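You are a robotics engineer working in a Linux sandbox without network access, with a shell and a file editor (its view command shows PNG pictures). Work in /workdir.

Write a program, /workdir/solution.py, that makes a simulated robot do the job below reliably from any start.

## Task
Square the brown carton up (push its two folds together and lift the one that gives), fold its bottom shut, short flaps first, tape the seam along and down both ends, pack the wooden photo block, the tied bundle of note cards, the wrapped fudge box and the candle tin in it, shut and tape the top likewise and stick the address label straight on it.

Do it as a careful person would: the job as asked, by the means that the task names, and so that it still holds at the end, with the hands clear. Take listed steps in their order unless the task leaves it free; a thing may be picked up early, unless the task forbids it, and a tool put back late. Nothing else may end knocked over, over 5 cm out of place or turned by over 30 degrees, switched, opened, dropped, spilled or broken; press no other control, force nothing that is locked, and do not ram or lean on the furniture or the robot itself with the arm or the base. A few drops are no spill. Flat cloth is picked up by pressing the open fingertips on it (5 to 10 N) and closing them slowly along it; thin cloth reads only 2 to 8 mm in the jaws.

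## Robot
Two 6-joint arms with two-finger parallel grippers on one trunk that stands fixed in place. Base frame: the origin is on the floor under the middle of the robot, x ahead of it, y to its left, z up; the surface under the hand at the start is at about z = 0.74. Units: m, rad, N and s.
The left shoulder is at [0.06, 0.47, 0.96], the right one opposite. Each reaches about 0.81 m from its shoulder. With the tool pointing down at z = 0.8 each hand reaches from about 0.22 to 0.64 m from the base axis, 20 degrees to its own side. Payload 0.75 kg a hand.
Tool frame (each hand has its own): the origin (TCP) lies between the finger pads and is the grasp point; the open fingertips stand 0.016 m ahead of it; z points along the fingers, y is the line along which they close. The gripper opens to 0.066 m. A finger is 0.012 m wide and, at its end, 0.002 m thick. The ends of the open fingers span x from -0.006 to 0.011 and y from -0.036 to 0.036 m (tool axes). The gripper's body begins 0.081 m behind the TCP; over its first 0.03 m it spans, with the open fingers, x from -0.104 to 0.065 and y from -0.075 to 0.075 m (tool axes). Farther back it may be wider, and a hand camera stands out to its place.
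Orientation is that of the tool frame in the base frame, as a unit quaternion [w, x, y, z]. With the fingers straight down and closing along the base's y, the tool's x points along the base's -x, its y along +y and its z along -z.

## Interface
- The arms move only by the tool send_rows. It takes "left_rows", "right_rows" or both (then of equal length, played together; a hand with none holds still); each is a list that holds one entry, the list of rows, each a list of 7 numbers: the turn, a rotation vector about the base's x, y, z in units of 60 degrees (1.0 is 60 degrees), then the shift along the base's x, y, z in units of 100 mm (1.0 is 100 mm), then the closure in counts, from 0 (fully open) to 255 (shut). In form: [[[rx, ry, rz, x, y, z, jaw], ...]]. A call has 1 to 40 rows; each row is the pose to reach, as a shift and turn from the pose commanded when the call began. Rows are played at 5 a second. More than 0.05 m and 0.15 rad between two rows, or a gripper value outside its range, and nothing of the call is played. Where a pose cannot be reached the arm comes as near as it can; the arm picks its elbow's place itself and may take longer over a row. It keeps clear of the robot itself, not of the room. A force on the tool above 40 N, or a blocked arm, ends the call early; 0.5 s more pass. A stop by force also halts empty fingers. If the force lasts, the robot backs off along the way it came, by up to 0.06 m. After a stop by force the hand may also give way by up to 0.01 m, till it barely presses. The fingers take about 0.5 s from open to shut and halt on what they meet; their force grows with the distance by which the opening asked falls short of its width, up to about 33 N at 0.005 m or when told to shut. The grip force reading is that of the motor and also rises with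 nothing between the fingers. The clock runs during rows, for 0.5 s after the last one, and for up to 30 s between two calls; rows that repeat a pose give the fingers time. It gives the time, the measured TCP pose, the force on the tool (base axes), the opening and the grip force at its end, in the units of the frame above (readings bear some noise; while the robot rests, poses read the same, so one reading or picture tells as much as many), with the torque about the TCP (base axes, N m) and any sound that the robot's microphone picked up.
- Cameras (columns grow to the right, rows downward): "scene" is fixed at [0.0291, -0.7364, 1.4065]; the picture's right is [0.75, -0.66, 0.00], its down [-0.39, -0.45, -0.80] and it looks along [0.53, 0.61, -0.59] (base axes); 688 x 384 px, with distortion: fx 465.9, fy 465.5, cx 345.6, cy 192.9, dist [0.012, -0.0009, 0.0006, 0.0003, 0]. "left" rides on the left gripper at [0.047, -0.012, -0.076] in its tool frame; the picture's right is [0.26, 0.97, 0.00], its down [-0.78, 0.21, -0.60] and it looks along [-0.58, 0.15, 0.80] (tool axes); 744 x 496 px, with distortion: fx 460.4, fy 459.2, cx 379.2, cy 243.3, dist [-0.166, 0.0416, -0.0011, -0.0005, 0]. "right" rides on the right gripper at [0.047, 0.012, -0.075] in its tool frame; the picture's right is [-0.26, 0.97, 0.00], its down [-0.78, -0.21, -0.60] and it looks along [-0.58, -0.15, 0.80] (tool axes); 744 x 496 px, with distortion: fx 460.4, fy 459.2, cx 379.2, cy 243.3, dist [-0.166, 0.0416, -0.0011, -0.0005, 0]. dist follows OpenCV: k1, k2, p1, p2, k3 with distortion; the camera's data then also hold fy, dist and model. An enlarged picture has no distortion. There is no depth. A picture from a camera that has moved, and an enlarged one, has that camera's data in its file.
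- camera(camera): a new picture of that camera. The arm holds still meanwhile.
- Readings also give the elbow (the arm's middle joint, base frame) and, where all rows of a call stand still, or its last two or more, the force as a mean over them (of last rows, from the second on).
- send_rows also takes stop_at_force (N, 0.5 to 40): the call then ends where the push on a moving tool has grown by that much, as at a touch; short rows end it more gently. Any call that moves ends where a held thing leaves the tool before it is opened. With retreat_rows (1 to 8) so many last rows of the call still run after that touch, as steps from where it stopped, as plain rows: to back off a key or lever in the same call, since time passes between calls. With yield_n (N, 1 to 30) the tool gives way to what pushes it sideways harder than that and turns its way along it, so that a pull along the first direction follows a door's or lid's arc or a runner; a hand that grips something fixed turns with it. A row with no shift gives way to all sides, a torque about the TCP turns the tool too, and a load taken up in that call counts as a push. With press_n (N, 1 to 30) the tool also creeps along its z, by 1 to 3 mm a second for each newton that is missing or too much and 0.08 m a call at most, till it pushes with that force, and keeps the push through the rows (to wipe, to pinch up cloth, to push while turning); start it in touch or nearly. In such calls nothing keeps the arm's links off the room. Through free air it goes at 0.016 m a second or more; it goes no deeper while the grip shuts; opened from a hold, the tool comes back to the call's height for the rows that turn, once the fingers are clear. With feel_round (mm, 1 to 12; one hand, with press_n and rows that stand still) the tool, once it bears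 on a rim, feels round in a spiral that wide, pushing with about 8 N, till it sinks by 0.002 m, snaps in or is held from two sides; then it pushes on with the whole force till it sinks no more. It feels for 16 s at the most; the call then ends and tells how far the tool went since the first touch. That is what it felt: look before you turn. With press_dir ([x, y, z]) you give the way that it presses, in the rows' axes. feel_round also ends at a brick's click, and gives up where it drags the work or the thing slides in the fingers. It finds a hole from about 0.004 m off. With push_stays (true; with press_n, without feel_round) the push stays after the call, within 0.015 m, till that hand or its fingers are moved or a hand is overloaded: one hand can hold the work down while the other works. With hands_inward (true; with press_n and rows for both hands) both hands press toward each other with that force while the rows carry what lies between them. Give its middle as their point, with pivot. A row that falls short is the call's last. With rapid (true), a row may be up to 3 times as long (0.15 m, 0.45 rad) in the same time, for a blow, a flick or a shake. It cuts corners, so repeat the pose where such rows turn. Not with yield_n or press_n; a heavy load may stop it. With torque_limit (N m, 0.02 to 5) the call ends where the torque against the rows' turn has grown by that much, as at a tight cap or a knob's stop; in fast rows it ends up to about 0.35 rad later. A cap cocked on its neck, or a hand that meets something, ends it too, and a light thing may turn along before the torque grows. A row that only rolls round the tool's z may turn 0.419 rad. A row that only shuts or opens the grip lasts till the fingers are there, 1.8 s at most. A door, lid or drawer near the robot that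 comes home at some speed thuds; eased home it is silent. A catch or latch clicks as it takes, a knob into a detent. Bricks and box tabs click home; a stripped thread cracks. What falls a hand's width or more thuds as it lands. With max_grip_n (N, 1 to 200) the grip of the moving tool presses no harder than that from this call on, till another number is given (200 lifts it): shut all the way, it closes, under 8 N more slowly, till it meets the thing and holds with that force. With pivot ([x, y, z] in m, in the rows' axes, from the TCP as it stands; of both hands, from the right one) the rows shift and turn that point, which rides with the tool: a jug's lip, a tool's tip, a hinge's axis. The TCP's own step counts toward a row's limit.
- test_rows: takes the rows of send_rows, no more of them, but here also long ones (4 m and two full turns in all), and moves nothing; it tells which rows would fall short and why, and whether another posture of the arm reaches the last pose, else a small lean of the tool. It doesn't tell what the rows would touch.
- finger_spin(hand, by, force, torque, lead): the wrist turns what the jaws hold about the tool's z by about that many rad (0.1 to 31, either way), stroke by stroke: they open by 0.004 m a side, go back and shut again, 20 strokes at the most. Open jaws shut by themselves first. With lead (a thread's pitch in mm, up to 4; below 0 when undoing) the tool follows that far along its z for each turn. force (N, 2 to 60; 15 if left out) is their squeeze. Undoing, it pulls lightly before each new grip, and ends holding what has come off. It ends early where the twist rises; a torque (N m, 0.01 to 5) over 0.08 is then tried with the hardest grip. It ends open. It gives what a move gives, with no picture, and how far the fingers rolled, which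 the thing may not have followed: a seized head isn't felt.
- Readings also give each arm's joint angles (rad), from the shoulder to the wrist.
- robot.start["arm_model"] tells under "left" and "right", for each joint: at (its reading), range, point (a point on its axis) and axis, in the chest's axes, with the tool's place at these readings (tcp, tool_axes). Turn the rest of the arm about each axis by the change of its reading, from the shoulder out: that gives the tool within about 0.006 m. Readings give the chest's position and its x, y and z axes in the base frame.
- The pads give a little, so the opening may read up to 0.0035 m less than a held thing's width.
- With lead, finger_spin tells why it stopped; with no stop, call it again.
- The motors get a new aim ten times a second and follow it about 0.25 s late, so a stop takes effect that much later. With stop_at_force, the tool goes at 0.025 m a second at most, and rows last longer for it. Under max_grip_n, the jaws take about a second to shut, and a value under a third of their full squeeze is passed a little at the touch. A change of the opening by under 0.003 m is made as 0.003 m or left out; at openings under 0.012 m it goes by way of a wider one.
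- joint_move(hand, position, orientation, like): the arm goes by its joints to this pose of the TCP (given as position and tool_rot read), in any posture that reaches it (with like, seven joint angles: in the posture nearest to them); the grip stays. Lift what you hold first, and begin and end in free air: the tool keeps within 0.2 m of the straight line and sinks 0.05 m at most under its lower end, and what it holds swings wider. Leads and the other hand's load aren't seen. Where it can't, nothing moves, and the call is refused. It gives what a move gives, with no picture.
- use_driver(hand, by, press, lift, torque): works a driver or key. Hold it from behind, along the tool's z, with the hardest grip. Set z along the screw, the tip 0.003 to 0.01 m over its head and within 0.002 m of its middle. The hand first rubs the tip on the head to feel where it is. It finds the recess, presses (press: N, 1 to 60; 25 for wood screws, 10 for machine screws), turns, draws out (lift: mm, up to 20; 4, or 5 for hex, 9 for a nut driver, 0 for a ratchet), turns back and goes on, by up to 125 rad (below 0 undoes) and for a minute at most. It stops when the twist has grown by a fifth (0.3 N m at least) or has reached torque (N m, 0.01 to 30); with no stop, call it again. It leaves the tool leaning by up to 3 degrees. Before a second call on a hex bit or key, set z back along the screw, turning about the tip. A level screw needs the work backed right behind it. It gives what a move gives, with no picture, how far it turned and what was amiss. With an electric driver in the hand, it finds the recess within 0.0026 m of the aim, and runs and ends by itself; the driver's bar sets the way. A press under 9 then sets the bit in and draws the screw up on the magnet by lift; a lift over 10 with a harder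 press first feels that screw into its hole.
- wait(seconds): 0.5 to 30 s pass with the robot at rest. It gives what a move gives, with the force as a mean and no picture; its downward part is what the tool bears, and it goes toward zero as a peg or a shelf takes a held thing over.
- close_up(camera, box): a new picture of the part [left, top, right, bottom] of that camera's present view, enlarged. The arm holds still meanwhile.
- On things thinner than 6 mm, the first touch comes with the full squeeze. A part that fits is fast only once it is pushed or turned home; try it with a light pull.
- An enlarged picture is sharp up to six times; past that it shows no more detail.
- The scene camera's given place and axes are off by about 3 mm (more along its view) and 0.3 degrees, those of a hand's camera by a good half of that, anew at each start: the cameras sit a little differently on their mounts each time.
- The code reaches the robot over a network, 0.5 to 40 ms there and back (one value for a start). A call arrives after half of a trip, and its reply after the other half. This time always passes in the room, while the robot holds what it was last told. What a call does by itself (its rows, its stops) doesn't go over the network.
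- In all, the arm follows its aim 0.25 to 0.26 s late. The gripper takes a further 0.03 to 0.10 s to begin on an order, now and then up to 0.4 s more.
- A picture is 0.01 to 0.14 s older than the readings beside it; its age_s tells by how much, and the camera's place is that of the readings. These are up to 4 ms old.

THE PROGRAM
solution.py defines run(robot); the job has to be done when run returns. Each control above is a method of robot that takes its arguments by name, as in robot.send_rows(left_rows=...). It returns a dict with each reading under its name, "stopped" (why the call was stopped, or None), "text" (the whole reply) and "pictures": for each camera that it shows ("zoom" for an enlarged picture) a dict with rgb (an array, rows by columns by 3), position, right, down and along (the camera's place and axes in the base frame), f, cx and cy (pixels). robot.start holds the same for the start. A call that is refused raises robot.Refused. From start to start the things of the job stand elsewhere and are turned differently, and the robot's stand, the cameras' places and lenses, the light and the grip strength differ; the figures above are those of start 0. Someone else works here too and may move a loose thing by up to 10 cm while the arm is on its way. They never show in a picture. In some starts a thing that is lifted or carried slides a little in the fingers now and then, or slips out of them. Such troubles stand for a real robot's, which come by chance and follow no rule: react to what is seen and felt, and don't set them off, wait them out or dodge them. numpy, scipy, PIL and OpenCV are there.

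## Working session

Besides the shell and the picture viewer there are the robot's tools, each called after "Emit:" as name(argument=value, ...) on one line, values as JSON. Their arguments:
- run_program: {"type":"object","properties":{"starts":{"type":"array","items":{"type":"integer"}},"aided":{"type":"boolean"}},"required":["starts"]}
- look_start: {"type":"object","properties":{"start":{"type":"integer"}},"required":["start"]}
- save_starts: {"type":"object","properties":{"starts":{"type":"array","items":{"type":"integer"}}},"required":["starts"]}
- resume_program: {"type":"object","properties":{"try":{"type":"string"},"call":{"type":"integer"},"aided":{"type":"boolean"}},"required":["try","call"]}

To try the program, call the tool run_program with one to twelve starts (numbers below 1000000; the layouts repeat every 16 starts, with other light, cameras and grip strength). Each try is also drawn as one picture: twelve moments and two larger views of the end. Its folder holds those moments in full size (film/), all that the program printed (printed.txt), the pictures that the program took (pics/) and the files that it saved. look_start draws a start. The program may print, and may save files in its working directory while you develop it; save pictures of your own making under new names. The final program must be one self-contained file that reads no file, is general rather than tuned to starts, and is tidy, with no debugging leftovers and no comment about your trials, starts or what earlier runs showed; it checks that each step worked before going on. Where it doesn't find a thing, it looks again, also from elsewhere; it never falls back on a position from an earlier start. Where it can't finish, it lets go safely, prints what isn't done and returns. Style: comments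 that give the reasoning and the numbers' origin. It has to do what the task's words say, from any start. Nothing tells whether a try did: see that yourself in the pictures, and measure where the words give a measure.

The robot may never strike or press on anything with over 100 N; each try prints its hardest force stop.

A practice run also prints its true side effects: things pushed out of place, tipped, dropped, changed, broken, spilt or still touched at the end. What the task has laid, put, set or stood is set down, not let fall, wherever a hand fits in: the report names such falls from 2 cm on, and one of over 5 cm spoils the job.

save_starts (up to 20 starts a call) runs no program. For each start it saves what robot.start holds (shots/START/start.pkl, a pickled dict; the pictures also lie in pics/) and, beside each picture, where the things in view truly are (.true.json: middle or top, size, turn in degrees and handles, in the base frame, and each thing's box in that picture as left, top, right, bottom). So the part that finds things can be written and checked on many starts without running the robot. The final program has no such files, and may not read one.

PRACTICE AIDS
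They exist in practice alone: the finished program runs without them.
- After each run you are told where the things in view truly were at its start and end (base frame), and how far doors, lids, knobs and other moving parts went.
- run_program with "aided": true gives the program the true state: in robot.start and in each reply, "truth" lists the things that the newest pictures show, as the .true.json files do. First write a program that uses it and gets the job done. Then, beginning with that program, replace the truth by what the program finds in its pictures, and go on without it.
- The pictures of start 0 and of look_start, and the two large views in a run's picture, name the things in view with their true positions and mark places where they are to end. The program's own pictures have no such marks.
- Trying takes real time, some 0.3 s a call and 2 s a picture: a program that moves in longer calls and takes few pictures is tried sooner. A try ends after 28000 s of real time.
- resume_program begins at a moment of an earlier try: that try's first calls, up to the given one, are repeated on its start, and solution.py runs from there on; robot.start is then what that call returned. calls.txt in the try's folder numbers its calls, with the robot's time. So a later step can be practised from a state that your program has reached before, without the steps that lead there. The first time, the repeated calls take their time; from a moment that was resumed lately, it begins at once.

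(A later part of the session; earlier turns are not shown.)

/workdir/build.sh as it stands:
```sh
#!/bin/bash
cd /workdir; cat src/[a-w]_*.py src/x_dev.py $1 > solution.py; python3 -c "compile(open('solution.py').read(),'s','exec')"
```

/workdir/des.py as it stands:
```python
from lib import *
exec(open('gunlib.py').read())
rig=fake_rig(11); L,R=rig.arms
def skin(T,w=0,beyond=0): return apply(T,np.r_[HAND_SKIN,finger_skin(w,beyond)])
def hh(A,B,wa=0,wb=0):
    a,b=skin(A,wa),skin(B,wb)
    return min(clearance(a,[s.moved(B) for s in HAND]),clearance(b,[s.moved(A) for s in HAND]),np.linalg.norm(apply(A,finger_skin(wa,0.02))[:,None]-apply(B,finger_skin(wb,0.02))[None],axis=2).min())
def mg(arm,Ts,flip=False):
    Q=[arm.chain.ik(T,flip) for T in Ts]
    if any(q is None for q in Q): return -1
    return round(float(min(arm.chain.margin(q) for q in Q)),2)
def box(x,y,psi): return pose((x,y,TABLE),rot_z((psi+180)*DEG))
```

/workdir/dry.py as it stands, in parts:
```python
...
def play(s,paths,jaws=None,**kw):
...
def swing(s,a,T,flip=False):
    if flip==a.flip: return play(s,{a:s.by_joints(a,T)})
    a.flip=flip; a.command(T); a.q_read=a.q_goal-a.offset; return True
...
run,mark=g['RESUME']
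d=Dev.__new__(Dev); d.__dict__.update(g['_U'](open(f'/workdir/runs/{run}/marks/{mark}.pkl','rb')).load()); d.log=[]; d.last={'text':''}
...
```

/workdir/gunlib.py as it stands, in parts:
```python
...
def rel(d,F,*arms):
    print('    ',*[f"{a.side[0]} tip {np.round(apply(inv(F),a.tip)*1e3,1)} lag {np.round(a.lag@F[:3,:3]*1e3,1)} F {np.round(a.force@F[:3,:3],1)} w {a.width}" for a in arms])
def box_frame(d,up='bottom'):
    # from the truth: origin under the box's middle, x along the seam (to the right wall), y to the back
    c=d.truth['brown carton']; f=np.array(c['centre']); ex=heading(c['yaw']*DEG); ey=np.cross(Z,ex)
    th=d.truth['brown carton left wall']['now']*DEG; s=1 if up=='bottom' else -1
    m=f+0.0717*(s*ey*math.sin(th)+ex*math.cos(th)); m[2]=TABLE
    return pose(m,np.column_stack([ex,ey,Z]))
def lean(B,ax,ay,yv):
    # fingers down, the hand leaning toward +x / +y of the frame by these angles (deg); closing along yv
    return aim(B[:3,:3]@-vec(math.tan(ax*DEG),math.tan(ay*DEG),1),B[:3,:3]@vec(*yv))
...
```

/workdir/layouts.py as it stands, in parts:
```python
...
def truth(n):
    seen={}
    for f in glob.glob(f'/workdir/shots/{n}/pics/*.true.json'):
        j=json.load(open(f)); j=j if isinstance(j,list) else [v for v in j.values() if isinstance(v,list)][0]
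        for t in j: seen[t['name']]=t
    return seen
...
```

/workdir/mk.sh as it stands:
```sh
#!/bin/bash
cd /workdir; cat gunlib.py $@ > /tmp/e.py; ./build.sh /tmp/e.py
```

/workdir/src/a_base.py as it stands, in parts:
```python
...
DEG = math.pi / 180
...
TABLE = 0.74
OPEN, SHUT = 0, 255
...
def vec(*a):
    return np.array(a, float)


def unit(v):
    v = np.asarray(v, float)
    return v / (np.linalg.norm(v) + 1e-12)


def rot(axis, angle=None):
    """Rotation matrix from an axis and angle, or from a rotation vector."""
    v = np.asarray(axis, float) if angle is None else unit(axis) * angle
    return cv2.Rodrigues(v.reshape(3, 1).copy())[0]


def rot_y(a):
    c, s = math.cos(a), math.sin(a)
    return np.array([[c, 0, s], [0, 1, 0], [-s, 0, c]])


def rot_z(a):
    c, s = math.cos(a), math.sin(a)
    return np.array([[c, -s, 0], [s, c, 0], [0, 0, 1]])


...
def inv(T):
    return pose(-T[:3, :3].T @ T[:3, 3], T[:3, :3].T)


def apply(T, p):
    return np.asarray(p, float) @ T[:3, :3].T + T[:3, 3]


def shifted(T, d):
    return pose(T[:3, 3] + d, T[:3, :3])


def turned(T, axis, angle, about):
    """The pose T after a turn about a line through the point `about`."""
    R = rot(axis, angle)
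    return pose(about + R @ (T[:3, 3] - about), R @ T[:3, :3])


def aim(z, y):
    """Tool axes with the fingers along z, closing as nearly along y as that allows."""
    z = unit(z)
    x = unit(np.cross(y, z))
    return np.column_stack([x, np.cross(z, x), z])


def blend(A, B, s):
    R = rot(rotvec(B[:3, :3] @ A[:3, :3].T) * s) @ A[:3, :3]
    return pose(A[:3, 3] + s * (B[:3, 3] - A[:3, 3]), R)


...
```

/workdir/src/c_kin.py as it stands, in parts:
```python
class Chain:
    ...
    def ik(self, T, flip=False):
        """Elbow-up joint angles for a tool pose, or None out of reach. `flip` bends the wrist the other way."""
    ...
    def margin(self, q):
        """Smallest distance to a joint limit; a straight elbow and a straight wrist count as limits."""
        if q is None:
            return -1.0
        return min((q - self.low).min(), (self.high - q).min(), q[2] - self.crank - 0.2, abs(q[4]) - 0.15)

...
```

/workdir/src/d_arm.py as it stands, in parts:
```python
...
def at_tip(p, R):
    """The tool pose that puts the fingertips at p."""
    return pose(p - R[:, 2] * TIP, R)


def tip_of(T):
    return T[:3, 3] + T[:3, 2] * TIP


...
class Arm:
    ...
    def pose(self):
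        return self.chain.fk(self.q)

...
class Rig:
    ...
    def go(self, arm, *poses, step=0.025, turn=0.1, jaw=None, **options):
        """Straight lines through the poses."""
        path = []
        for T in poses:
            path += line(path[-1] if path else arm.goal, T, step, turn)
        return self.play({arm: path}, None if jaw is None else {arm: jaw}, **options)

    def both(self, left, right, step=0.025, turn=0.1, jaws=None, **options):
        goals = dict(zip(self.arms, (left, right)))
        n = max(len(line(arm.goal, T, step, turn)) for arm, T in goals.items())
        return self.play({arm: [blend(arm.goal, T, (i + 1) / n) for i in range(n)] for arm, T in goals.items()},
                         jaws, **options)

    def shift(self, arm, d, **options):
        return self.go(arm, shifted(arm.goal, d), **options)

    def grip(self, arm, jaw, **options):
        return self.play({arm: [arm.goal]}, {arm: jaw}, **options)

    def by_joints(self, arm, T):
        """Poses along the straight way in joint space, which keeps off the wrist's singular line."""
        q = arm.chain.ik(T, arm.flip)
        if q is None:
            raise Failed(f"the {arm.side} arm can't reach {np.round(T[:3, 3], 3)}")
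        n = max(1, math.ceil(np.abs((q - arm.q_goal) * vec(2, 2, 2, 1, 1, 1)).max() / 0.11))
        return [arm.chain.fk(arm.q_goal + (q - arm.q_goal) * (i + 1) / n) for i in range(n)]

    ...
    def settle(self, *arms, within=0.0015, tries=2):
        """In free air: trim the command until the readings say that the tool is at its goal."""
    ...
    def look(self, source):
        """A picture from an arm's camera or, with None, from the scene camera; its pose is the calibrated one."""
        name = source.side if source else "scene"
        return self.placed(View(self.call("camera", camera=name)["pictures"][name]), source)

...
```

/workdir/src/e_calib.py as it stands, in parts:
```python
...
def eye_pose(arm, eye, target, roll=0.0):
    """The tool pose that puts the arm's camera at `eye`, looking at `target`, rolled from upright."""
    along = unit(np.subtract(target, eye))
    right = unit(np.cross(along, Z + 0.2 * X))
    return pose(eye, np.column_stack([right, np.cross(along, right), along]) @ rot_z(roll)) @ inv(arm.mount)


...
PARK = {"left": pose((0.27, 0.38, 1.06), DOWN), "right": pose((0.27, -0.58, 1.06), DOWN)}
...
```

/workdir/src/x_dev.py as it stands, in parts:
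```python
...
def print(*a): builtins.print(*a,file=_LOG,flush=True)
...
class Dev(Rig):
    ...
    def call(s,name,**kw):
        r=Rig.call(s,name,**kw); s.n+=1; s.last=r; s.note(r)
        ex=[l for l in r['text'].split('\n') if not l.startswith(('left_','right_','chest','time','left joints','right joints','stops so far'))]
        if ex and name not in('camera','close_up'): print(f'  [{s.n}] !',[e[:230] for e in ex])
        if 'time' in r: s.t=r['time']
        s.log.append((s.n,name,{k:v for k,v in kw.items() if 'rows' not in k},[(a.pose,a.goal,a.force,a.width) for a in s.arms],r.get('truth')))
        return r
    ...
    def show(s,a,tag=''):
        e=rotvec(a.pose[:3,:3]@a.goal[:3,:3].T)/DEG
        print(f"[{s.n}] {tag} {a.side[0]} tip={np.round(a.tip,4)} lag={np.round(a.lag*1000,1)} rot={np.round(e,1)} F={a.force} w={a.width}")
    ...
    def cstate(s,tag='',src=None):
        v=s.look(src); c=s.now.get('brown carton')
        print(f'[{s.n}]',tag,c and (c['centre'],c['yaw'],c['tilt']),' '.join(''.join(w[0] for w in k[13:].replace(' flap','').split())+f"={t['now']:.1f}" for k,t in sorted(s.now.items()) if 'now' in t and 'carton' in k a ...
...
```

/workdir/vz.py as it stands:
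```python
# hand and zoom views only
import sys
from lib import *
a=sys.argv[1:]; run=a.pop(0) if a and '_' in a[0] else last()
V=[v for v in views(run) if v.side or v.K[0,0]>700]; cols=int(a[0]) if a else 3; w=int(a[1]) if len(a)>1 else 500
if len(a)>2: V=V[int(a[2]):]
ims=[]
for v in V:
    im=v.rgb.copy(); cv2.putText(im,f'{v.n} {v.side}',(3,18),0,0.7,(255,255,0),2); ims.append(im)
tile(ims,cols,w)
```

```bash
cd /workdir && cat > t6.py <<'E'
from des import *
def hand(s,x,y,z,psi,phi,lam,cam):
    M=pose((x,y,z),rot_z((psi+180)*DEG)@rot(X,phi*DEG))
    zt=-vec(s*math.cos(lam*DEG),0,math.sin(lam*DEG)); Rm=aim(zt,Y)
    if Rm[2,0]*cam<0: Rm=Rm@rot_z(math.pi)
    return M@at_tip(vec(s*0.1035,0,0),Rm)
def path(s,keys,cam):
    K=np.array(keys,float); out=[]
    for a,b in zip(K,K[1:]):
        for t in np.linspace(0,1,10): out.append(hand(s,*(a+(b-a)*t),cam))
    return out
for p0,xm,ym,pm,pe in ((130,0.375,-0.01,130,130),(130,0.375,-0.01,120,120),(130,0.375,-0.01,120,130),(130,0.39,-0.04,130,130),(130,0.375,-0.01,110,110),(130,0.4,-0.05,100,100),(135,0.375,-0.01,135,135),(140,0.375,-0.01,140,140)):
  print(p0,xm,ym,pm,pe)
  for s,arm in((-1,L),(1,R)):
    best=[]
    for dirn in(1,-1):
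      for cam in(1,):
        for flip in(False,True):
              keys=[(0.375,-0.01,0.84,p0,0,8),(0.375,-0.01,0.87,p0,0,5),(xm,ym,0.885,pm,dirn*90,0),(0.375,-0.01,0.87,pe,dirn*180,-5),(0.375,-0.01,0.809,pe,dirn*180,-8)]
              Ts=path(s,keys,cam); Q=[arm.chain.ik(T,flip) for T in Ts]
              if any(q is None for q in Q) or np.abs(np.diff(Q,axis=0)).max()>1: continue
              m=[arm.chain.margin(q) for q in Q]
              best.append((round(float(min(m)),2),dirn,flip,int(np.argmin(m)),np.round(Q[np.argmin(m)],2).tolist()))
    print('  ',arm.side,sorted(best,reverse=True)[:2])
E
python3 t6.py
```

```text
130 0.375 -0.01 130 130
   left [(-0.05, 1, True, 0, [-1.13, 0.63, 2.39, -0.27, -1.31, -3.11]), (-0.08, -1, False, 39, [-1.13, 0.75, 2.35, 2.88, 1.39, -3.13])]
   right [(-0.05, 1, False, 39, [0.4, 1.27, 0.83, 1.29, 1.75, -2.15]), (-0.05, -1, True, 39, [0.4, 1.27, 0.83, -1.85, -1.75, 0.99])]
130 0.375 -0.01 120 120
   left [(-0.05, 1, True, 0, [-1.13, 0.63, 2.39, -0.27, -1.31, -3.11])]
   right [(0.03, 1, False, 0, [0.4, 1.19, 0.89, 1.3, 1.76, 1.01]), (0.03, -1, True, 0, [0.4, 1.19, 0.89, -1.84, -1.76, -2.13])]
130 0.375 -0.01 120 130
   left [(-0.05, 1, True, 0, [-1.13, 0.63, 2.39, -0.27, -1.31, -3.11])]
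   right [(-0.05, 1, False, 39, [0.4, 1.27, 0.83, 1.29, 1.75, -2.15]), (-0.05, -1, True, 39, [0.4, 1.27, 0.83, -1.85, -1.75, 0.99])]
130 0.39 -0.04 130 130
   left [(-0.05, 1, True, 0, [-1.13, 0.63, 2.39, -0.27, -1.31, -3.11]), (-0.08, -1, False, 39, [-1.13, 0.75, 2.35, 2.88, 1.39, -3.13])]
   right [(-0.05, 1, False, 39, [0.4, 1.27, 0.83, 1.29, 1.75, -2.15]), (-0.06, -1, True, 18, [0.34, 1.18, 0.86, -1.74, -1.9, -0.67])]
130 0.375 -0.01 110 110
   left [(-0.05, 1, True, 0, [-1.13, 0.63, 2.39, -0.27, -1.31, -3.11])]
   right [(0.03, 1, False, 0, [0.4, 1.19, 0.89, 1.3, 1.76, 1.01]), (0.03, -1, True, 0, [0.4, 1.19, 0.89, -1.84, -1.76, -2.13])]
130 0.4 -0.05 100 100
   left [(-0.05, 1, True, 0, [-1.13, 0.63, 2.39, -0.27, -1.31, -3.11])]
   right [(0.03, 1, False, 0, [0.4, 1.19, 0.89, 1.3, 1.76, 1.01]), (0.03, -1, True, 0, [0.4, 1.19, 0.89, -1.84, -1.76, -2.13])]
135 0.375 -0.01 135 135
   left [(-0.02, 1, True, 0, [-1.23, 0.63, 2.35, -0.46, -1.29, -3.07]), (-0.05, -1, False, 39, [-1.23, 0.75, 2.31, 2.69, 1.36, -3.11])]
   right [(-0.23, 1, False, 39, [0.41, 1.45, 0.45, 1.31, 1.87, -1.97]), (-0.23, -1, True, 39, [0.41, 1.45, 0.45, -1.84, -1.87, 1.17])]
140 0.375 -0.01 140 140
   left [(0.03, 1, True, 0, [-1.32, 0.64, 2.3, -0.64, -1.27, -3.02]), (-0.02, -1, False, 39, [-1.32, 0.76, 2.26, 2.51, 1.33, -3.07])]
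   right []
```

```bash
cd /workdir && cat >> t6.py <<'E'
print('----')
for xm,ym,pm in ((0.375,-0.01,90),(0.4,-0.05,90),(0.42,-0.12,90),(0.42,-0.1,75),(0.4,-0.1,100),(0.38,-0.05,105),(0.45,-0.1,90)):
  print(xm,ym,pm)
  for s,arm in((-1,L),(1,R)):
    best=[]
    for dirn in(1,-1):
      for cam in(1,):
        for flip in(False,True):
              keys=[(xm,ym,0.845,pm,0,8),(xm,ym,0.88,pm,0,5),(xm,ym,0.885,pm,dirn*90,0),(xm,ym,0.88,pm,dirn*180,-5),(xm,ym,0.804,pm,dirn*180,-8)]
              Ts=path(s,keys,cam); Q=[arm.chain.ik(T,flip) for T in Ts]
              if any(q is None for q in Q) or np.abs(np.diff(Q,axis=0)).max()>1: continue
              m=[arm.chain.margin(q) for q in Q]
              best.append((round(float(min(m)),2),dirn,flip,int(np.argmin(m)),np.round(Q[np.argmin(m)],2).tolist()))
    print('  ',arm.side,sorted(best,reverse=True)[:2])
E
python3 t6.py | sed -n '/----/,$p'
```

```text
----
0.375 -0.01 90
   left [(0.28, -1, True, 0, [-0.48, 0.7, 2.05, 1.18, -1.26, 2.77]), (0.2, 1, False, 39, [-0.48, 0.83, 2.0, -1.99, 1.29, 2.85])]
   right [(0.27, -1, True, 0, [0.43, 0.69, 2.08, -1.22, -1.29, -2.79]), (0.19, 1, False, 39, [0.43, 0.82, 2.03, 1.94, 1.32, -2.87])]
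0.4 -0.05 90
   left [(0.34, -1, True, 39, [-0.54, 0.88, 1.83, 1.13, -1.22, -0.4]), (0.31, 1, False, 39, [-0.54, 0.88, 1.83, -2.01, 1.22, 2.74])]
   right [(0.31, -1, True, 0, [0.29, 0.7, 2.04, -1.35, -1.33, -2.75]), (0.23, 1, False, 39, [0.29, 0.83, 1.99, 1.81, 1.35, -2.83])]
0.42 -0.12 90
   left [(0.25, 1, False, 39, [-0.65, 0.97, 1.57, -2.05, 1.1, 2.61]), (0.25, -1, True, 39, [-0.65, 0.97, 1.57, 1.09, -1.1, -0.53])]
   right [(0.3, -1, True, 18, [0.08, 0.68, 2.02, -1.5, -1.54, -1.3]), (0.25, 1, False, 39, [0.09, 0.83, 1.97, 1.61, 1.41, -2.8])]
0.42 -0.1 75
   left [(0.11, 1, False, 39, [-0.54, 1.11, 1.21, -1.66, 1.27, 2.31]), (0.11, -1, True, 39, [-0.54, 1.11, 1.21, 1.48, -1.27, -0.83])]
   right [(0.1, -1, True, 0, [0.22, 0.62, 2.31, -1.12, -1.34, -2.95]), (0.01, 1, False, 39, [0.22, 0.78, 2.26, 2.04, 1.38, -3.04])]
0.4 -0.1 100
   left [(0.24, -1, True, 0, [-0.74, 0.74, 1.92, 0.77, -1.07, 2.81]), (0.18, 1, False, 39, [-0.74, 0.86, 1.88, -2.4, 1.12, 2.87])]
   right [(0.34, 1, False, 39, [0.14, 0.88, 1.81, 1.48, 1.46, -2.69]), (0.24, -1, True, 17, [0.14, 0.74, 1.85, -1.62, -1.59, -1.37])]
0.38 -0.05 105
   left [(0.09, -1, True, 0, [-0.73, 0.66, 2.18, 0.62, -1.18, 2.96]), (0.04, 1, False, 39, [-0.73, 0.8, 2.13, -2.54, 1.25, 3.02])]
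   right [(0.31, 1, False, 39, [0.28, 0.91, 1.73, 1.51, 1.44, -2.63]), (0.26, -1, True, 17, [0.27, 0.77, 1.77, -1.58, -1.57, -1.32])]
0.45 -0.1 90
   left [(0.23, 1, False, 39, [-0.58, 0.99, 1.5, -1.97, 1.12, 2.54]), (0.23, -1, True, 39, [-0.58, 0.99, 1.5, 1.18, -1.12, -0.6])]
   right [(0.35, 1, False, 39, [0.13, 0.87, 1.84, 1.63, 1.39, -2.71]), (0.32, -1, True, 18, [0.13, 0.73, 1.88, -1.47, -1.51, -1.22])]
```

```bash
cd /workdir && cat >> gunlib.py <<'E'
def ubox(d):
    t=d.truth['brown carton inside']; a=t['yaw']*DEG
    if math.cos(a+50*DEG)<0: a+=math.pi
    return pose((*t['top'][:2],TABLE),rot_z(a))
def best(arm,T,flip=False):
    o=[T,T@pose(R=rot_z(math.pi))]; return max(o,key=lambda T:arm.chain.margin(arm.chain.ik(T,flip)))
E
cat > e29.py <<'E'
RESUME=('057_start11','gundown')
def main(d,L,R):
    B=box_frame(d); print(B[:3,3])
    def hand(s,x,y,z,psi,phi,lam,off=0):
        M=pose((x,y,z),rot_z((psi+180)*DEG)@rot(X,phi*DEG))
        Rm=aim(-vec(s*math.cos(lam*DEG),0,math.sin(lam*DEG)),Y)
        if Rm[2,0]*cam[s]<0: Rm=Rm@rot_z(math.pi)
        return M@at_tip(vec(s*(0.1035+off),0,0),Rm),M[:3,0]
    def to(k1,n,f,off=0,say=True):
        nonlocal k0
        ks=[k0+(k1-k0)*(i+1)/n for i in range(n)]; k0=k1; e=hand(1,*ks[n//2])[1]; L.push,R.push=e*f,-e*f
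        d.play({L:[hand(-1,*k,off)[0] for k in ks],R:[hand(1,*k,off)[0] for k in ks]})
        if say: d.cstate(k1); rel(d,pose(k1[:3],rot_z((k1[3]+180)*DEG)),L,R)
    def come(h=0.1):
        d.play({a:d.by_joints(a,shifted(hand(s,*k0,0.03)[0],Z*h)) for s,a in((-1,L),(1,R))},{L:OPEN,R:OPEN})
        d.both(hand(-1,*k0,0.03)[0],hand(1,*k0,0.03)[0]); d.both(hand(-1,*k0,0.004)[0],hand(1,*k0,0.004)[0],step=0.01)
    def leave(h=0.1):
        to(k0,1,0,0.002,0); d.both(hand(-1,*k0,0.035)[0],hand(1,*k0,0.035)[0],step=0.012); d.both(shifted(L.goal,Z*h),shifted(R.goal,Z*h))
    cam={-1:-1,1:1}
    k0=vec(B[0,3],B[1,3],0.885,math.degrees(math.atan2(B[1,0],B[0,0]))+180,0,60)
    come(0.07); to(k0,2,3); to(vec(0.41,-0.1,0.885,90,0,60),14,3); leave(0.05); d.cstate('slid')
    cam={-1:1,1:1}
    k0=vec(0.41,-0.1,0.845,90,0,8); come(0.08); d.mark('near')
    to(k0,2,8); to(k0+vec(0,0,0.04,0,0,-3),6,8); to(vec(0.41,-0.1,0.885,90,90,0),14,8); to(vec(0.41,-0.1,0.885,90,180,-5),14,8); to(vec(0.41,-0.1,0.82,90,180,-8),6,8); to(vec(0.41,-0.1,0.805,90,180,-8),4,8)
    leave(0.18); d.play({L:d.by_joints(L,PARK['left']),R:d.by_joints(R,PARK['right'])}); d.cstate('up'); d.mark('upright')
    B=ubox(d); P=lambda *p:apply(B,p)
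    T=best(R,at_tip(P(0,-0.0718,0.14),lean(B,15,0,(0,1,0))))
    d.play({R:d.by_joints(R,shifted(T,Z*0.07))},{R:100}); d.go(R,T); d.grip(R,SHUT); d.show(R)
    B2=pose((0.375,-0.01,TABLE),rot_z(-50*DEG)); M=inv(B)@T
    d.play({R:[blend(B,B2,s)@M for s in np.linspace(0,1,16)[1:]]}); d.settle(R); d.grip(R,100); d.shift(R,Z*0.07); d.cstate('moved'); d.mark('moved')
    B=ubox(d); print(B[:3,3]); B=B if abs(B[0,3]-0.375)<0.02 and B[2,3]>0 and abs(B[1,3]+0.01)<0.02 else B2; ex,ey=B[:3,0],B[:3,1]
    def out(s,th):
        r=0.052; t=th*DEG; p=vec(0,0.069+r*math.sin(t)-0.006*math.cos(t),0.097+r*math.cos(t)+0.006*math.sin(t))*vec(1,-s,1)
        return at_tip(P(*p),lean(B,s*np.interp(th,(0,90),(24,10)),-s*np.interp(th,(0,90),(0,10)),(0,s,0)))
    d.play({L:d.by_joints(L,shifted(out(-1,-10),Z*0.05)),R:d.by_joints(R,shifted(out(1,-10),Z*0.05))},{L:SHUT,R:SHUT})
    d.both(out(-1,-10),out(1,-10)); d.cstate('pre')
    def arc(a,b,f):
        ts=np.linspace(a,b,int(abs(b-a)/8)+2)[1:]
        for s,arm in ((-1,L),(1,R)): arm.push=f*(-s*ey*math.cos(b*DEG)-Z*math.sin(b*DEG))
        d.play({L:[out(-1,t) for t in ts],R:[out(1,t) for t in ts]}); d.cstate(b); rel(d,B,L,R)
    for a,b,f in ((-10,25,2),(25,60,4),(60,100,5)): arc(a,b,f)
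    d.call('wait',seconds=6); arc(100,30,0); d.both(shifted(L.goal,Z*0.08-ex*0.03),shifted(R.goal,Z*0.08+ex*0.03)); d.play({L:d.by_joints(L,PARK['left']),R:d.by_joints(R,PARK['right'])},{L:OPEN,R:OPEN}); d.cstate('free'); d.mark('splayed')
E
./mk.sh e29.py && python3 dry.py
```

```text
Traceback (most recent call last):
  File "/workdir/dry.py", line 37, in <module>
    g['main'](d,d.left,d.right); builtins.print('dry ok')
    ~~~~~~~~~^^^^^^^^^^^^^^^^^^
  File "solution.py", line 839, in main
    d.play({L:d.by_joints(L,shifted(out(-1,-10),Z*0.05)),R:d.by_joints(R,shifted(out(1,-10),Z*0.05))},{L:SHUT,R:SHUT})
    ~~~~~~^^^^^^^^^^^^^^^^^^^^^^^^^^^^^^^^^^^^^^^^^^^^^^^^^^^^^^^^^^^^^^^^^^^^^^^^^^^^^^^^^^^^^^^^^^^^^^^^^^^^^^^^^^^^
  File "/workdir/dry.py", line 11, in play
    q0=a.q_goal; a.command(T); q=a.q_goal; mm=a.chain.margin(q-a.offset)
                 ~~~~~~~~~^^^
  File "solution.py", line 341, in command
    raise Failed(f"the {self.side} arm can't reach {np.round(T[:3, 3], 3)}")
<run_path>.Failed: the left arm can't reach [0.408 0.028 0.952]
```

```bash
cd /workdir && cat > t7.py <<'E'
from des import *
B=box(0.375,-0.01,130); P=lambda *p:apply(B,p)
def out(s,th,k):
    r=0.052; t=th*DEG; p=vec(0,0.069+r*math.sin(t)-0.006*math.cos(t),0.097+r*math.cos(t)+0.006*math.sin(t))*vec(1,-s,1)
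    return at_tip(P(*p),lean(B,s*np.interp(th,(0,90),(24,10)),-s*np.interp(th,(0,90),(0,10)),(0,k,0)))
for s,a in((-1,L),(1,R)):
    for k in(1,-1):
        Ts=[out(s,t,k) for t in range(-10,101,10)]; print(a.side,k,mg(a,Ts),np.round(a.chain.ik(Ts[0]),2),'cam x',Ts[0][:3,0]@B[:3,0])
for kl in(1,-1):
    for kr in(1,-1): print(kl,kr,[round(hh(out(-1,t,kl),out(1,t,kr)),3) for t in(-10,20,90)])
E
python3 t7.py
```

```text
left 1 0.44 [-0.9   0.52  1.4   0.02  0.79 -0.04] cam x -0.9135454576416874
left -1 -0.08 [-0.9   0.52  1.4   0.02  0.79  3.11] cam x 0.9135454576416874
right 1 0.57 [0.83 0.54 1.38 0.45 1.2  1.54] cam x -0.9135454576416874
right -1 0.57 [ 0.83  0.54  1.38  0.45  1.2  -1.6 ] cam x 0.9135454576416874
1 1 [np.float64(0.007), np.float64(0.036), np.float64(0.126)]
1 -1 [np.float64(0.02), np.float64(0.036), np.float64(0.126)]
-1 1 [np.float64(0.007), np.float64(0.036), np.float64(0.126)]
-1 -1 [np.float64(0.007), np.float64(0.036), np.float64(0.126)]
```

```bash
cd /workdir && sed -i 's/(0,10)),(0,s,0)))/(0,10)),(0,-s,0)))/' e29.py && ./mk.sh e29.py && python3 dry.py
```

```text
dry ok
```

Emit:
resume_program(try="057_start11", call=287, aided=true)

```text
start 11: the program ran to its end; ended at 630 s after 53 calls; force stops 0; side effects: none; picture: runs/059_start11/film.png
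truly, at the start (base frame, m): brown carton middle [0.48, -0.063, 0.742], turned -69.0 degrees; wooden photo block middle [0.357, 0.183, 0.752], turned -88.0 degrees; brown carton inside top [0.441, -0.078, 0.813], turned -69.0 degrees; tied bundle of note cards middle [0.498, 0.123, 0.75], turned -100.0 degrees; wrapped fudge box middle [0.344, 0.267, 0.757], turned 54.0 degrees; candle tin middle [0.491, 0.306, 0.757], turned -110.0 degrees; address label middle [0.602, 0.214, 0.815], turned -98.0 degrees; brown carton left bottom flap middle [0.395, -0.064, 0.748], turned to 0.0 degrees (shut 90.0, open 0.0); brown carton front bottom flap middle [0.402, -0.093, 0.742], turned to 0.0 degrees (shut 90.0, open 0.0); brown carton left wall middle [0.469, -0.035, 0.748], turned to 2.0 degrees (shut 90.0, open 0.0); label feeder middle [0.628, 0.21, 0.777], turned -98.0 degrees; brown carton back bottom flap middle [0.452, -0.224, 0.751], turned to 0.0 degrees (shut 90.0, open 0.0); brown carton back wall middle [0.53, -0.194, 0.751], turned to 178.0 degrees (shut 90.0, open 0.0); brown carton left top flap middle [0.544, -0.007, 0.748], turned to 0.0 degrees (shut 90.0, open 0.0); brown carton front top flap middle [0.559, -0.034, 0.742], turned to 0.0 degrees (shut 90.0, open 0.0)
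truly, at the end (base frame, m): brown carton middle [0.43, 0.03, 0.79], turned -55.0 degrees; wooden photo block middle [0.351, 0.181, 0.752], turned -93.0 degrees; brown carton inside top [0.371, -0.011, 0.748], turned -55.0 degrees; wrapped fudge box middle [0.344, 0.267, 0.757], turned 54.0 degrees; candle tin middle [0.491, 0.306, 0.757], turned -110.0 degrees; address label middle [0.602, 0.214, 0.815], turned -98.0 degrees; brown carton left top flap middle [0.314, 0.07, 0.87], turned to 0.0 degrees (shut 90.0, open 0.0); red tape gun middle [0.456, -0.557, 0.769], turned 15.0 degrees; brown carton left wall middle [0.314, 0.07, 0.79], turned to 87.7 degrees (shut 90.0, open 0.0); brown carton front top flap middle [0.455, 0.047, 0.857], turned to -57.9 degrees (shut 90.0, open 0.0)
truly, parts that move: brown carton left bottom flap turns from 90 (shut) to 0 (open) degrees: 0 at the start, 0 to 90 on the way, 89.7 at the end; brown carton front bottom flap turns from 90 (shut) to 0 (open) degrees: 0 at the start, 0 to 90.1 on the way, 90 at the end; brown carton left wall turns from 90 (shut) to 0 (open) degrees: 2 at the start, 2 to 87.8 on the way, 87.7 at the end; brown carton back bottom flap turns from 90 (shut) to 0 (open) degrees: 0 at the start, 0 to 90.3 on the way, 90 at the end; brown carton back wall turns from 90 (shut) to 0 (open) degrees: 178 at the start, 92.3 to 178 on the way, 92.3 at the end; brown carton left top flap turns from 90 (shut) to 0 (open) degrees: 0 at the start, 0 to 0 on the way, 0 at the end; brown carton front top flap turns from 90 (shut) to 0 (open) degrees: 0 at the start, -100.5 to 1.1 on the way, -57.9 at the end; brown carton right bottom flap turns from 90 (shut) to 0 (open) degrees: 90 at the start, 89.7 to 90 on the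 way, 89.7 at the end
```

```bash
cd /workdir && cut -c1-200 runs/059_start11/out.txt
```

```text
[ 0.3712 -0.0122  0.74  ]
[292] [  0.3712  -0.0122   0.885  128.       0.      60.    ] ([0.315, -0.055, 0.859], -51.0, 90) bb=90.3 fb=90.1 lb=90.0 lw=87.8 rb=90.0
     l tip [-108.2    1.    -5.3] lag [-4.4  1.  -5.1] F [-12.4  -0.2  -0.8] w 0.0658 r tip [109.3  -0.7  -3.4] lag [ 5.8 -0.7 -3.3] F [ 6.9  6.8 -1.4] w 0.0657
[294] [ 0.41  -0.1    0.885 90.     0.    60.   ] ([0.327, -0.099, 0.859], -88.0, 90) bb=90.3 fb=90.1 lw=87.7 rb=90.0
     l tip [-110.2    6.7   -1.7] lag [-6.6  6.7 -1.6] F [-10.3  -5.4   0.3] w 0.0658 r tip [107.   -0.8  -2.1] lag [ 3.3 -0.7 -2. ] F [ 2.9  4.1 -0.8] w 0.0657
[298] slid ([0.326, -0.098, 0.859], -88.0, 90) bb=90.3 fb=90.1 lw=87.7 rb=90.0
== mark near call 301
[303] [ 0.41  -0.1    0.845 90.     0.     8.   ] ([0.327, -0.103, 0.859], -88.0, 90) bb=90.3 fb=90.1 lw=87.7 rb=89.9
     l tip [-104.7    1.7    0.7] lag [-1.2  1.6  0.7] F [-14.8  -3.    4.4] w 0.0658 r tip [104.7  -0.1  -0.2] lag [ 1.2 -0.2 -0.2] F [13.3 -1.5  1.9] w 0.0658
[305] [ 0.41  -0.1    0.885 90.     0.     5.   ] ([0.326, -0.102, 0.897], -88.0, 91) bb=90.3 fb=90.1 lw=87.7 rb=89.9
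     l tip [-105.4    0.2   -4.1] lag [-1.9  0.1 -4. ] F [-6.8  4.9 -3.3] w 0.0657 r tip [103.4  -1.6  -2.1] lag [-0.1 -1.5 -2.1] F [ 9.2  2.7 -3.9] w 0.0658
[307] [ 0.41  -0.1    0.885 90.    90.     0.   ] None bb=90.2 fb=90.1 lw=87.7 rb=89.9
     l tip [-103.8    0.1    2.5] lag [-0.3  0.1  2.5] F [-11.4  -3.6   3.3] w 0.0659 r tip [103.6  -1.   -1.3] lag [ 0.1 -0.9 -1.3] F [ 8.3 -4.1  1.4] w 0.0658
[309] [  0.41   -0.1     0.885  90.    180.     -5.   ] ([0.491, -0.105, 0.868], -93.0, 90) bb=90.2 fb=90.1 lb=89.9 lw=87.7
     l tip [-102.8   -2.1   -3.2] lag [ 0.7 -2.  -3.1] F [-5.6  5.4 -3.8] w 0.0659 r tip [104.5   0.9  -0.9] lag [ 1.   0.8 -0.8] F [ 8.4  4.6 -4.1] w 0.0658
[311] [  0.41  -0.1    0.82  90.   180.    -8.  ] ([0.492, -0.105, 0.805], -93.0, 90) bb=90.2 fb=90.1 lb=89.9 lw=87.7
     l tip [-102.8   -1.7   -0.8] lag [ 0.7 -1.7 -0.8] F [-11.6  -3.6   2.6] w 0.0659 r tip [104.5   1.3   0.3] lag [1.  1.3 0.3] F [10.  -3.2  2.4] w 0.0658
[313] [  0.41   -0.1     0.805  90.    180.     -8.   ] ([0.492, -0.104, 0.79], -93.0, 90) bb=90.2 fb=90.1 lb=89.9 lw=87.7
     l tip [-102.7   -1.3    0.2] lag [ 0.8 -1.2  0.2] F [-14.7  -5.2   4.7] w 0.0659 r tip [104.6   1.8  -0.1] lag [ 1.1  1.8 -0.1] F [13.1 -3.3  1.8] w 0.0658
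[318] up ([0.492, -0.104, 0.79], -93.0, 90) 
== mark upright call 318
[321]  r tip=[ 0.3473 -0.0979  0.8777] lag=[-1.  -0.7 -2.3] rot=[0.1 0.1 0.2] F=[-0.8 -1.8  4.1] w=0.0022
[325] moved ([0.427, 0.033, 0.79], -51.0, 90) fb=90.1 lb=89.8 lw=87.7 rb=89.8
== mark moved call 325
[ 0.42  -0.101  0.74 ]
[328] pre ([0.427, 0.033, 0.79], -51.0, 90) lb=89.8 lw=87.7 rb=89.8
[330] 25 ([0.428, 0.029, 0.79], -55.0, 90) bt=-17.1 fb=90.1 ft=-14.3 lb=89.8 lw=87.7 rb=89.8
     l tip [  1.3  71.6 147.8] lag [  1.3 -13.7   1.1] F [-6.6 -6.3  0.7] w 0.0 r tip [ -0.3 -83.4 146.8] lag [-0.2  2.   0.1] F [-1.8 10.8 -1. ] w 0.0
[332] 60 ([0.428, 0.029, 0.79], -55.0, 90) bt=-46.0 fb=90.1 ft=-43.0 lb=89.8 lw=87.7 rb=89.8
     l tip [  2.6  94.5 132.4] lag [  2.5 -16.2   4.1] F [-6.8 -6.7  5.1] w 0.0 r tip [  -0.6 -107.2  132.8] lag [-0.4  3.6  4.6] F [-2.7 10.3  3.3] w 0.0
[334] 100 ([0.428, 0.029, 0.79], -55.0, 90) bb=90.1 bt=-97.6 fb=90.1 ft=-96.5 lb=89.8 lw=87.7
     l tip [  3.5 100.5  97.9] lag [  3.3 -20.5   3.9] F [ 3.8 -3.4  8.4] w 0.0 r tip [  -0.1 -119.1   95. ] lag [-0.1  2.   1.1] F [-0.1  1.9  7. ] w 0.0
[337] 30 ([0.43, 0.03, 0.79], -55.0, 90) bt=-57.5 fb=90.0 ft=-57.9 lb=89.7 lw=87.7 rb=89.7
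     l tip [ -0.6  89.9 141.7] lag [-0.5  0.1 -3.3] F [ 7.6 -0.5 -0.8] w 0.0 r tip [ -1.1 -91.1 144.6] lag [-1.1 -1.2 -0.4] F [ 0.8 -6.  -0.3] w 0.0
[340] free ([0.43, 0.03, 0.79], -55.0, 90) ft=-57.9 lw=87.7
== mark splayed call 340
```

```bash
cd /workdir && cat > e30.py <<'E'
RESUME=('059_start11','splayed')
def main(d,L,R):
    B=pose((0.371,-0.011,TABLE),rot_z(-55*DEG)); P=lambda *p:apply(B,p); ex,ey=B[:3,0],B[:3,1]
    def st(n):
        v=d.look(L); t=d.now.get(n); c=d.now.get('brown carton inside'); print(f'[{d.n}]',n[-6:],t and (np.round(apply(inv(B),t['centre'])*1e3,1),t['yaw'],t['tilt']),'box',c and (c['top'],c['yaw']),'F',L.force,'w',L.width)
    for n,(x,y),cam,push in (('wooden photo block',(-0.018,0),1,-1),('tied bundle of note cards',(0.012,0),1,1),('wrapped fudge box',(0,0.032),-1,0),('candle tin',(0,-0.036),1,0)):
        t=d.truth[n]; h=t['size'][2]; c=np.array(t['centre']); depth=0.012 if h<0.03 else 0.014
        opts=[]
        for lam in (0,5,-5,10,-10):
            Rp=aim(-Z,ex); Rp=Rp if Rp[:3,0]@ey*cam>0 else Rp@rot_z(math.pi); Rp=Rp@rot_y(lam*DEG)
            place=at_tip(P(x,y,0.0075+h-depth),Rp); I=pose(P(x,y,0.0075+h/2),B[:3,:3])
            for k in ((0,180) if 'tin' not in n else range(0,360,30)):
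                pick=pose(c,rot_z((t['yaw']+k)*DEG))@inv(I)@place
                opts.append((min(L.chain.margin(L.chain.ik(T)) for T in (pick,shifted(pick,Z*0.08),place,shifted(place,Z*0.1)))-abs(lam)*0.02,lam,pick,place))
        m,lam,pick,place=max(opts,key=lambda o:o[0]); print(n,m,lam)
        d.play({L:d.by_joints(L,shifted(pick,Z*0.08))},{L:OPEN}); d.go(L,shifted(pick,Z*0.03)); d.settle(L); d.go(L,pick,step=0.012); d.show(L)
        d.grip(L,SHUT,max_grip_n=12); d.show(L); L.load=0.08
        d.shift(L,Z*0.08); st(n)
        high=turned(shifted(place,Z*0.17),np.cross(Z,unit(P(0,0,0)*vec(1,1,0)-L.chain.shoulder*vec(1,1,0))),-15*DEG,tip_of(place)+Z*0.17)
        d.shift(L,Z*0.1); d.swing(L,high); d.go(L,shifted(place,Z*0.1)); d.settle(L); d.go(L,shifted(place,Z*0.01),step=0.015); d.settle(L); d.go(L,place,step=0.005); rel(d,B,L); st(n)
        L.load=0; d.grip(L,int(255*(1-(t['size'][0]+0.008)/0.066))); d.shift(L,Z*0.03,step=0.01); st(n)
        if push:
            Rp=place[:3,:3]; x0=x-push*(t['size'][0]/2+0.008)
            d.go(L,at_tip(P(x0,0,0.045),Rp),jaw=SHUT); d.settle(L); d.go(L,at_tip(P(x0,0,0.017),Rp),step=0.01); rel(d,B,L)
            d.go(L,at_tip(P(push*0.008,0,0.017),Rp),step=0.005)
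            for j in (170,85,0): d.grip(L,j)
            rel(d,B,L); d.grip(L,40); d.go(L,at_tip(P(0,0,0.05),Rp)); st(n)
        d.go(L,shifted(place,Z*0.1),high); 
    d.swing(L,eye_pose(L,P(-0.08,0,0.35),P(0,0,0),0)); d.look(L); d.swing(L,PARK['left']); d.cstate(); d.mark('packed')
E
./mk.sh e30.py && python3 dry.py
```

```text
  line d.go(L,at_tip(P(x0,0,0.045),Rp),jaw=SHUT); d.settle(L); d.go(L,at_tip( left margin 0.10 q=[-1.    1.13  0.65 -0.    1.36  1.54]
dry ok
```

Emit:
resume_program(try="059_start11", call=340, aided=true)

```text
start 11: the program ran to its end; ended at 785 s after 114 calls; force stops 2, the hardest at 43 N; side effects: none; picture: runs/060_start11/film.png
truly, at the start (base frame, m): brown carton middle [0.48, -0.063, 0.742], turned -69.0 degrees; wooden photo block middle [0.357, 0.183, 0.752], turned -88.0 degrees; brown carton inside top [0.441, -0.078, 0.813], turned -69.0 degrees; tied bundle of note cards middle [0.498, 0.123, 0.75], turned -100.0 degrees; wrapped fudge box middle [0.344, 0.267, 0.757], turned 54.0 degrees; candle tin middle [0.491, 0.306, 0.757], turned -110.0 degrees; address label middle [0.602, 0.214, 0.815], turned -98.0 degrees; brown carton left bottom flap middle [0.395, -0.064, 0.748], turned to 0.0 degrees (shut 90.0, open 0.0); brown carton front bottom flap middle [0.402, -0.093, 0.742], turned to 0.0 degrees (shut 90.0, open 0.0); brown carton left wall middle [0.469, -0.035, 0.748], turned to 2.0 degrees (shut 90.0, open 0.0); label feeder middle [0.628, 0.21, 0.777], turned -98.0 degrees; brown carton back bottom flap middle [0.452, -0.224, 0.751], turned to 0.0 degrees (shut 90.0, open 0.0); brown carton back wall middle [0.53, -0.194, 0.751], turned to 178.0 degrees (shut 90.0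, open 0.0); brown carton left top flap middle [0.544, -0.007, 0.748], turned to 0.0 degrees (shut 90.0, open 0.0); brown carton front top flap middle [0.559, -0.034, 0.742], turned to 0.0 degrees (shut 90.0, open 0.0)
truly, at the end (base frame, m): brown carton middle [0.358, 0.058, 0.79], turned -28.0 degrees; wooden photo block middle [0.351, 0.181, 0.752], turned -93.0 degrees; brown carton inside top [0.324, -0.005, 0.748], turned -28.0 degrees; tied bundle of note cards middle [0.488, 0.144, 0.75], turned -80.0 degrees; wrapped fudge box middle [0.386, -0.016, 0.764], turned 112.0 degrees; candle tin middle [0.327, -0.037, 0.763], turned -89.0 degrees; address label middle [0.602, 0.214, 0.815], turned -98.0 degrees; red tape gun middle [0.456, -0.557, 0.769], turned 15.0 degrees; brown carton front top flap middle [0.37, 0.081, 0.863], turned to -45.7 degrees (shut 90.0, open 0.0); brown carton left top flap middle [0.26, 0.03, 0.859], turned to 46.6 degrees (shut 90.0, open 0.0); brown carton left wall middle [0.236, 0.042, 0.79], turned to 87.7 degrees (shut 90.0, open 0.0)
truly, parts that move: brown carton left bottom flap turns from 90 (shut) to 0 (open) degrees: 0 at the start, 0 to 90 on the way, 89.7 at the end; brown carton front bottom flap turns from 90 (shut) to 0 (open) degrees: 0 at the start, 0 to 90.1 on the way, 89.9 at the end; brown carton left wall turns from 90 (shut) to 0 (open) degrees: 2 at the start, 2 to 87.8 on the way, 87.7 at the end; brown carton back bottom flap turns from 90 (shut) to 0 (open) degrees: 0 at the start, 0 to 90.3 on the way, 90 at the end; brown carton back wall turns from 90 (shut) to 0 (open) degrees: 178 at the start, 92.3 to 178 on the way, 92.3 at the end; brown carton left top flap turns from 90 (shut) to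 0 (open) degrees: 0 at the start, 0 to 87.6 on the way, 46.6 at the end; brown carton front top flap turns from 90 (shut) to 0 (open) degrees: 0 at the start, -100.5 to 0.4 on the way, -45.7 at the end; brown carton right bottom flap turns from 90 (shut) to 0 (open) degrees: 90 at the start, 89.7 to 90 on the way, 89.7 at the end
```

```bash
cd /workdir && cut -c1-200 runs/060_start11/out.txt; python3 vz.py 4 400
```

```text
wooden photo block 0.2822986654699944 0
  [343] ! ['stopped in row 1 (left hand): the force on the tool passed its limit at 40 N (the readings are from after the stop); the commanded pose is now the measured one']
  [344] ! ['stopped in row 6 (left hand): the force on the tool passed its limit at 43 N (the readings are from after the stop); the commanded pose is now the measured one']
[344]  l tip=[0.3723 0.1569 0.8075] lag=[0. 0. 0.] rot=[0. 0. 0.] F=[-2.6  2.1  3.2] w=0.0658
[345]  l tip=[0.3744 0.1564 0.8091] lag=[ 1.9 -0.5  1.6] rot=[-0.1 -0.5 -0.3] F=[ 1.1 -0.9 -2.9] w=0.0455
[347]  block (array([-168.7,   93.7,   12. ]), -93.0, 0) box ([0.376, -0.021, 0.748], -57.0) F [ 0.2 -0.2 -2.8] w 0.0237
     l tip [-19.1   0.8  14. ] lag [-1.   0.8 -5.5] F [0.  0.4 5. ] w 0.0
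[357]  block (array([-168.7,   93.7,   12. ]), -93.0, 0) box ([0.346, 0.025, 0.748], -55.0) F [0.3 0.2 5. ] w 0.0
[360]  block (array([-168.7,   93.7,   12. ]), -93.0, 0) box ([0.346, 0.026, 0.748], -55.0) F [-0.8 -0.4 -1.7] w 0.0624
     l tip [19.6  1.3 22.6] lag [2.5 1.2 5.6] F [-0.9  0.5  5.8] w 0.0
     l tip [-4.2  1.2 24.8] lag [3.7 1.2 7.8] F [-1.7  0.1 -0.1] w 0.0651
[371]  block (array([-168.7,   93.7,   12. ]), -93.0, 0) box ([0.362, 0.008, 0.748], -56.0) F [-2.7  4.6 -0.6] w 0.0552
tied bundle of note cards 0.12648911026313203 0
[377]  l tip=[0.5029 0.1182 0.7655] lag=[ 4.6 -4.4 17.5] rot=[-1.5 -1.1  0.3] F=[-0.1  0.5 12.6] w=0.0659
[378]  l tip=[0.4985 0.11   0.7645] lag=[  0.  -12.5  16.5] rot=[-1.7 -1.6 -0.6] F=[-3.4  0.7 12.7] w=0.0
[380]  cards (array([-59.9, 184.7,  10. ]), -80.0, 0) box ([0.4, -0.012, 0.811], -33.0) F [-1.1  0.6 -2.7] w 0.0
     l tip [14.1  0.4 21.7] lag [2.  0.3 6.2] F [-5.6  1.2  8.5] w 0.0
[390]  cards None box None F [-2.2  5.3  8.5] w 0.0
[393]  cards None box ([0.341, -0.028, 0.748], -37.0) F [-0.2  0.7 -3. ] w 0.0596
     l tip [-21.5   0.8  22.5] lag [0.4 0.8 5.5] F [1.4 1.3 4. ] w 0.0
     l tip [13.2 -1.6 27. ] lag [ 5.  -1.6 10. ] F [-8.5  0.1  1.9] w 0.0657
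[404]  cards None box ([0.343, -0.025, 0.748], -25.0) F [ 6.5 -9.2 -1.7] w 0.0568
wrapped fudge box 0.21447467533243114 0
[410]  l tip=[0.3391 0.2712 0.7615] lag=[-4.6  3.9  1.5] rot=[0.9 1.3 0.3] F=[ 0.7 -0.9  1.1] w=0.0658
[411]  l tip=[0.3374 0.2727 0.76  ] lag=[-6.1  5.3  0. ] rot=[1.3 1.8 0.2] F=[-1.1  0.3  3.1] w=0.0497
[413] ge box (array([-237.1,  139.1,  100. ]), 54.0, 0) box None F [ 0.1 -0.2 -4.1] w 0.0497
     l tip [21.4 32.4 67. ] lag [20.   0.4 39.4] F [ 1.5  1.5 31.2] w 0.0497
[423] ge box (array([23.9, 39.4, 66. ]), 125.0, 15) box ([0.359, -0.007, 0.766], -15.0) F [ 2.1 -0.4 31.2] w 0.0497
[426] ge box (array([24., 43., 26.]), 126.0, 2) box ([0.356, -0.006, 0.752], -15.0) F [ 2.8 -4.9 10.1] w 0.0587
candle tin 0.20172119672133904 0
[432]  l tip=[0.4943 0.3053 0.7624] lag=[ 3.2 -0.6  1.9] rot=[-0.4 -0.4  0.1] F=[ 0.8 -0.3  2. ] w=0.0657
[433]  l tip=[0.4936 0.3057 0.7615] lag=[ 2.5 -0.2  1. ] rot=[-0.4 -0.4  0.1] F=[-0.3 -0.3  3.6] w=0.0508
[435] le tin (array([-185.8,  280.3,  101. ]), -110.0, 0) box ([0.356, -0.006, 0.748], -15.0) F [-0.6 -0.7 -3.1] w 0.0508
     l tip [ -0.9 -36.4  31.9] lag [-0.8 -0.4  3.4] F [-5.4  2.8  7.9] w 0.0507
[445] le tin (array([  0.7, -40.8,  26. ]), -86.0, 1) box ([0.332, -0.005, 0.749], -25.0) F [-0.8  6.   7.9] w 0.0507
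[448] le tin (array([ -4.8, -50.4,  23. ]), -89.0, 5) box ([0.324, -0.004, 0.748], -28.0) F [-0.3  1.1 -2.5] w 0.0596
[454]  ([0.358, 0.058, 0.79], -28.0, 90) ft=-45.7 lt=46.6 lw=87.7
== mark packed call 454
```

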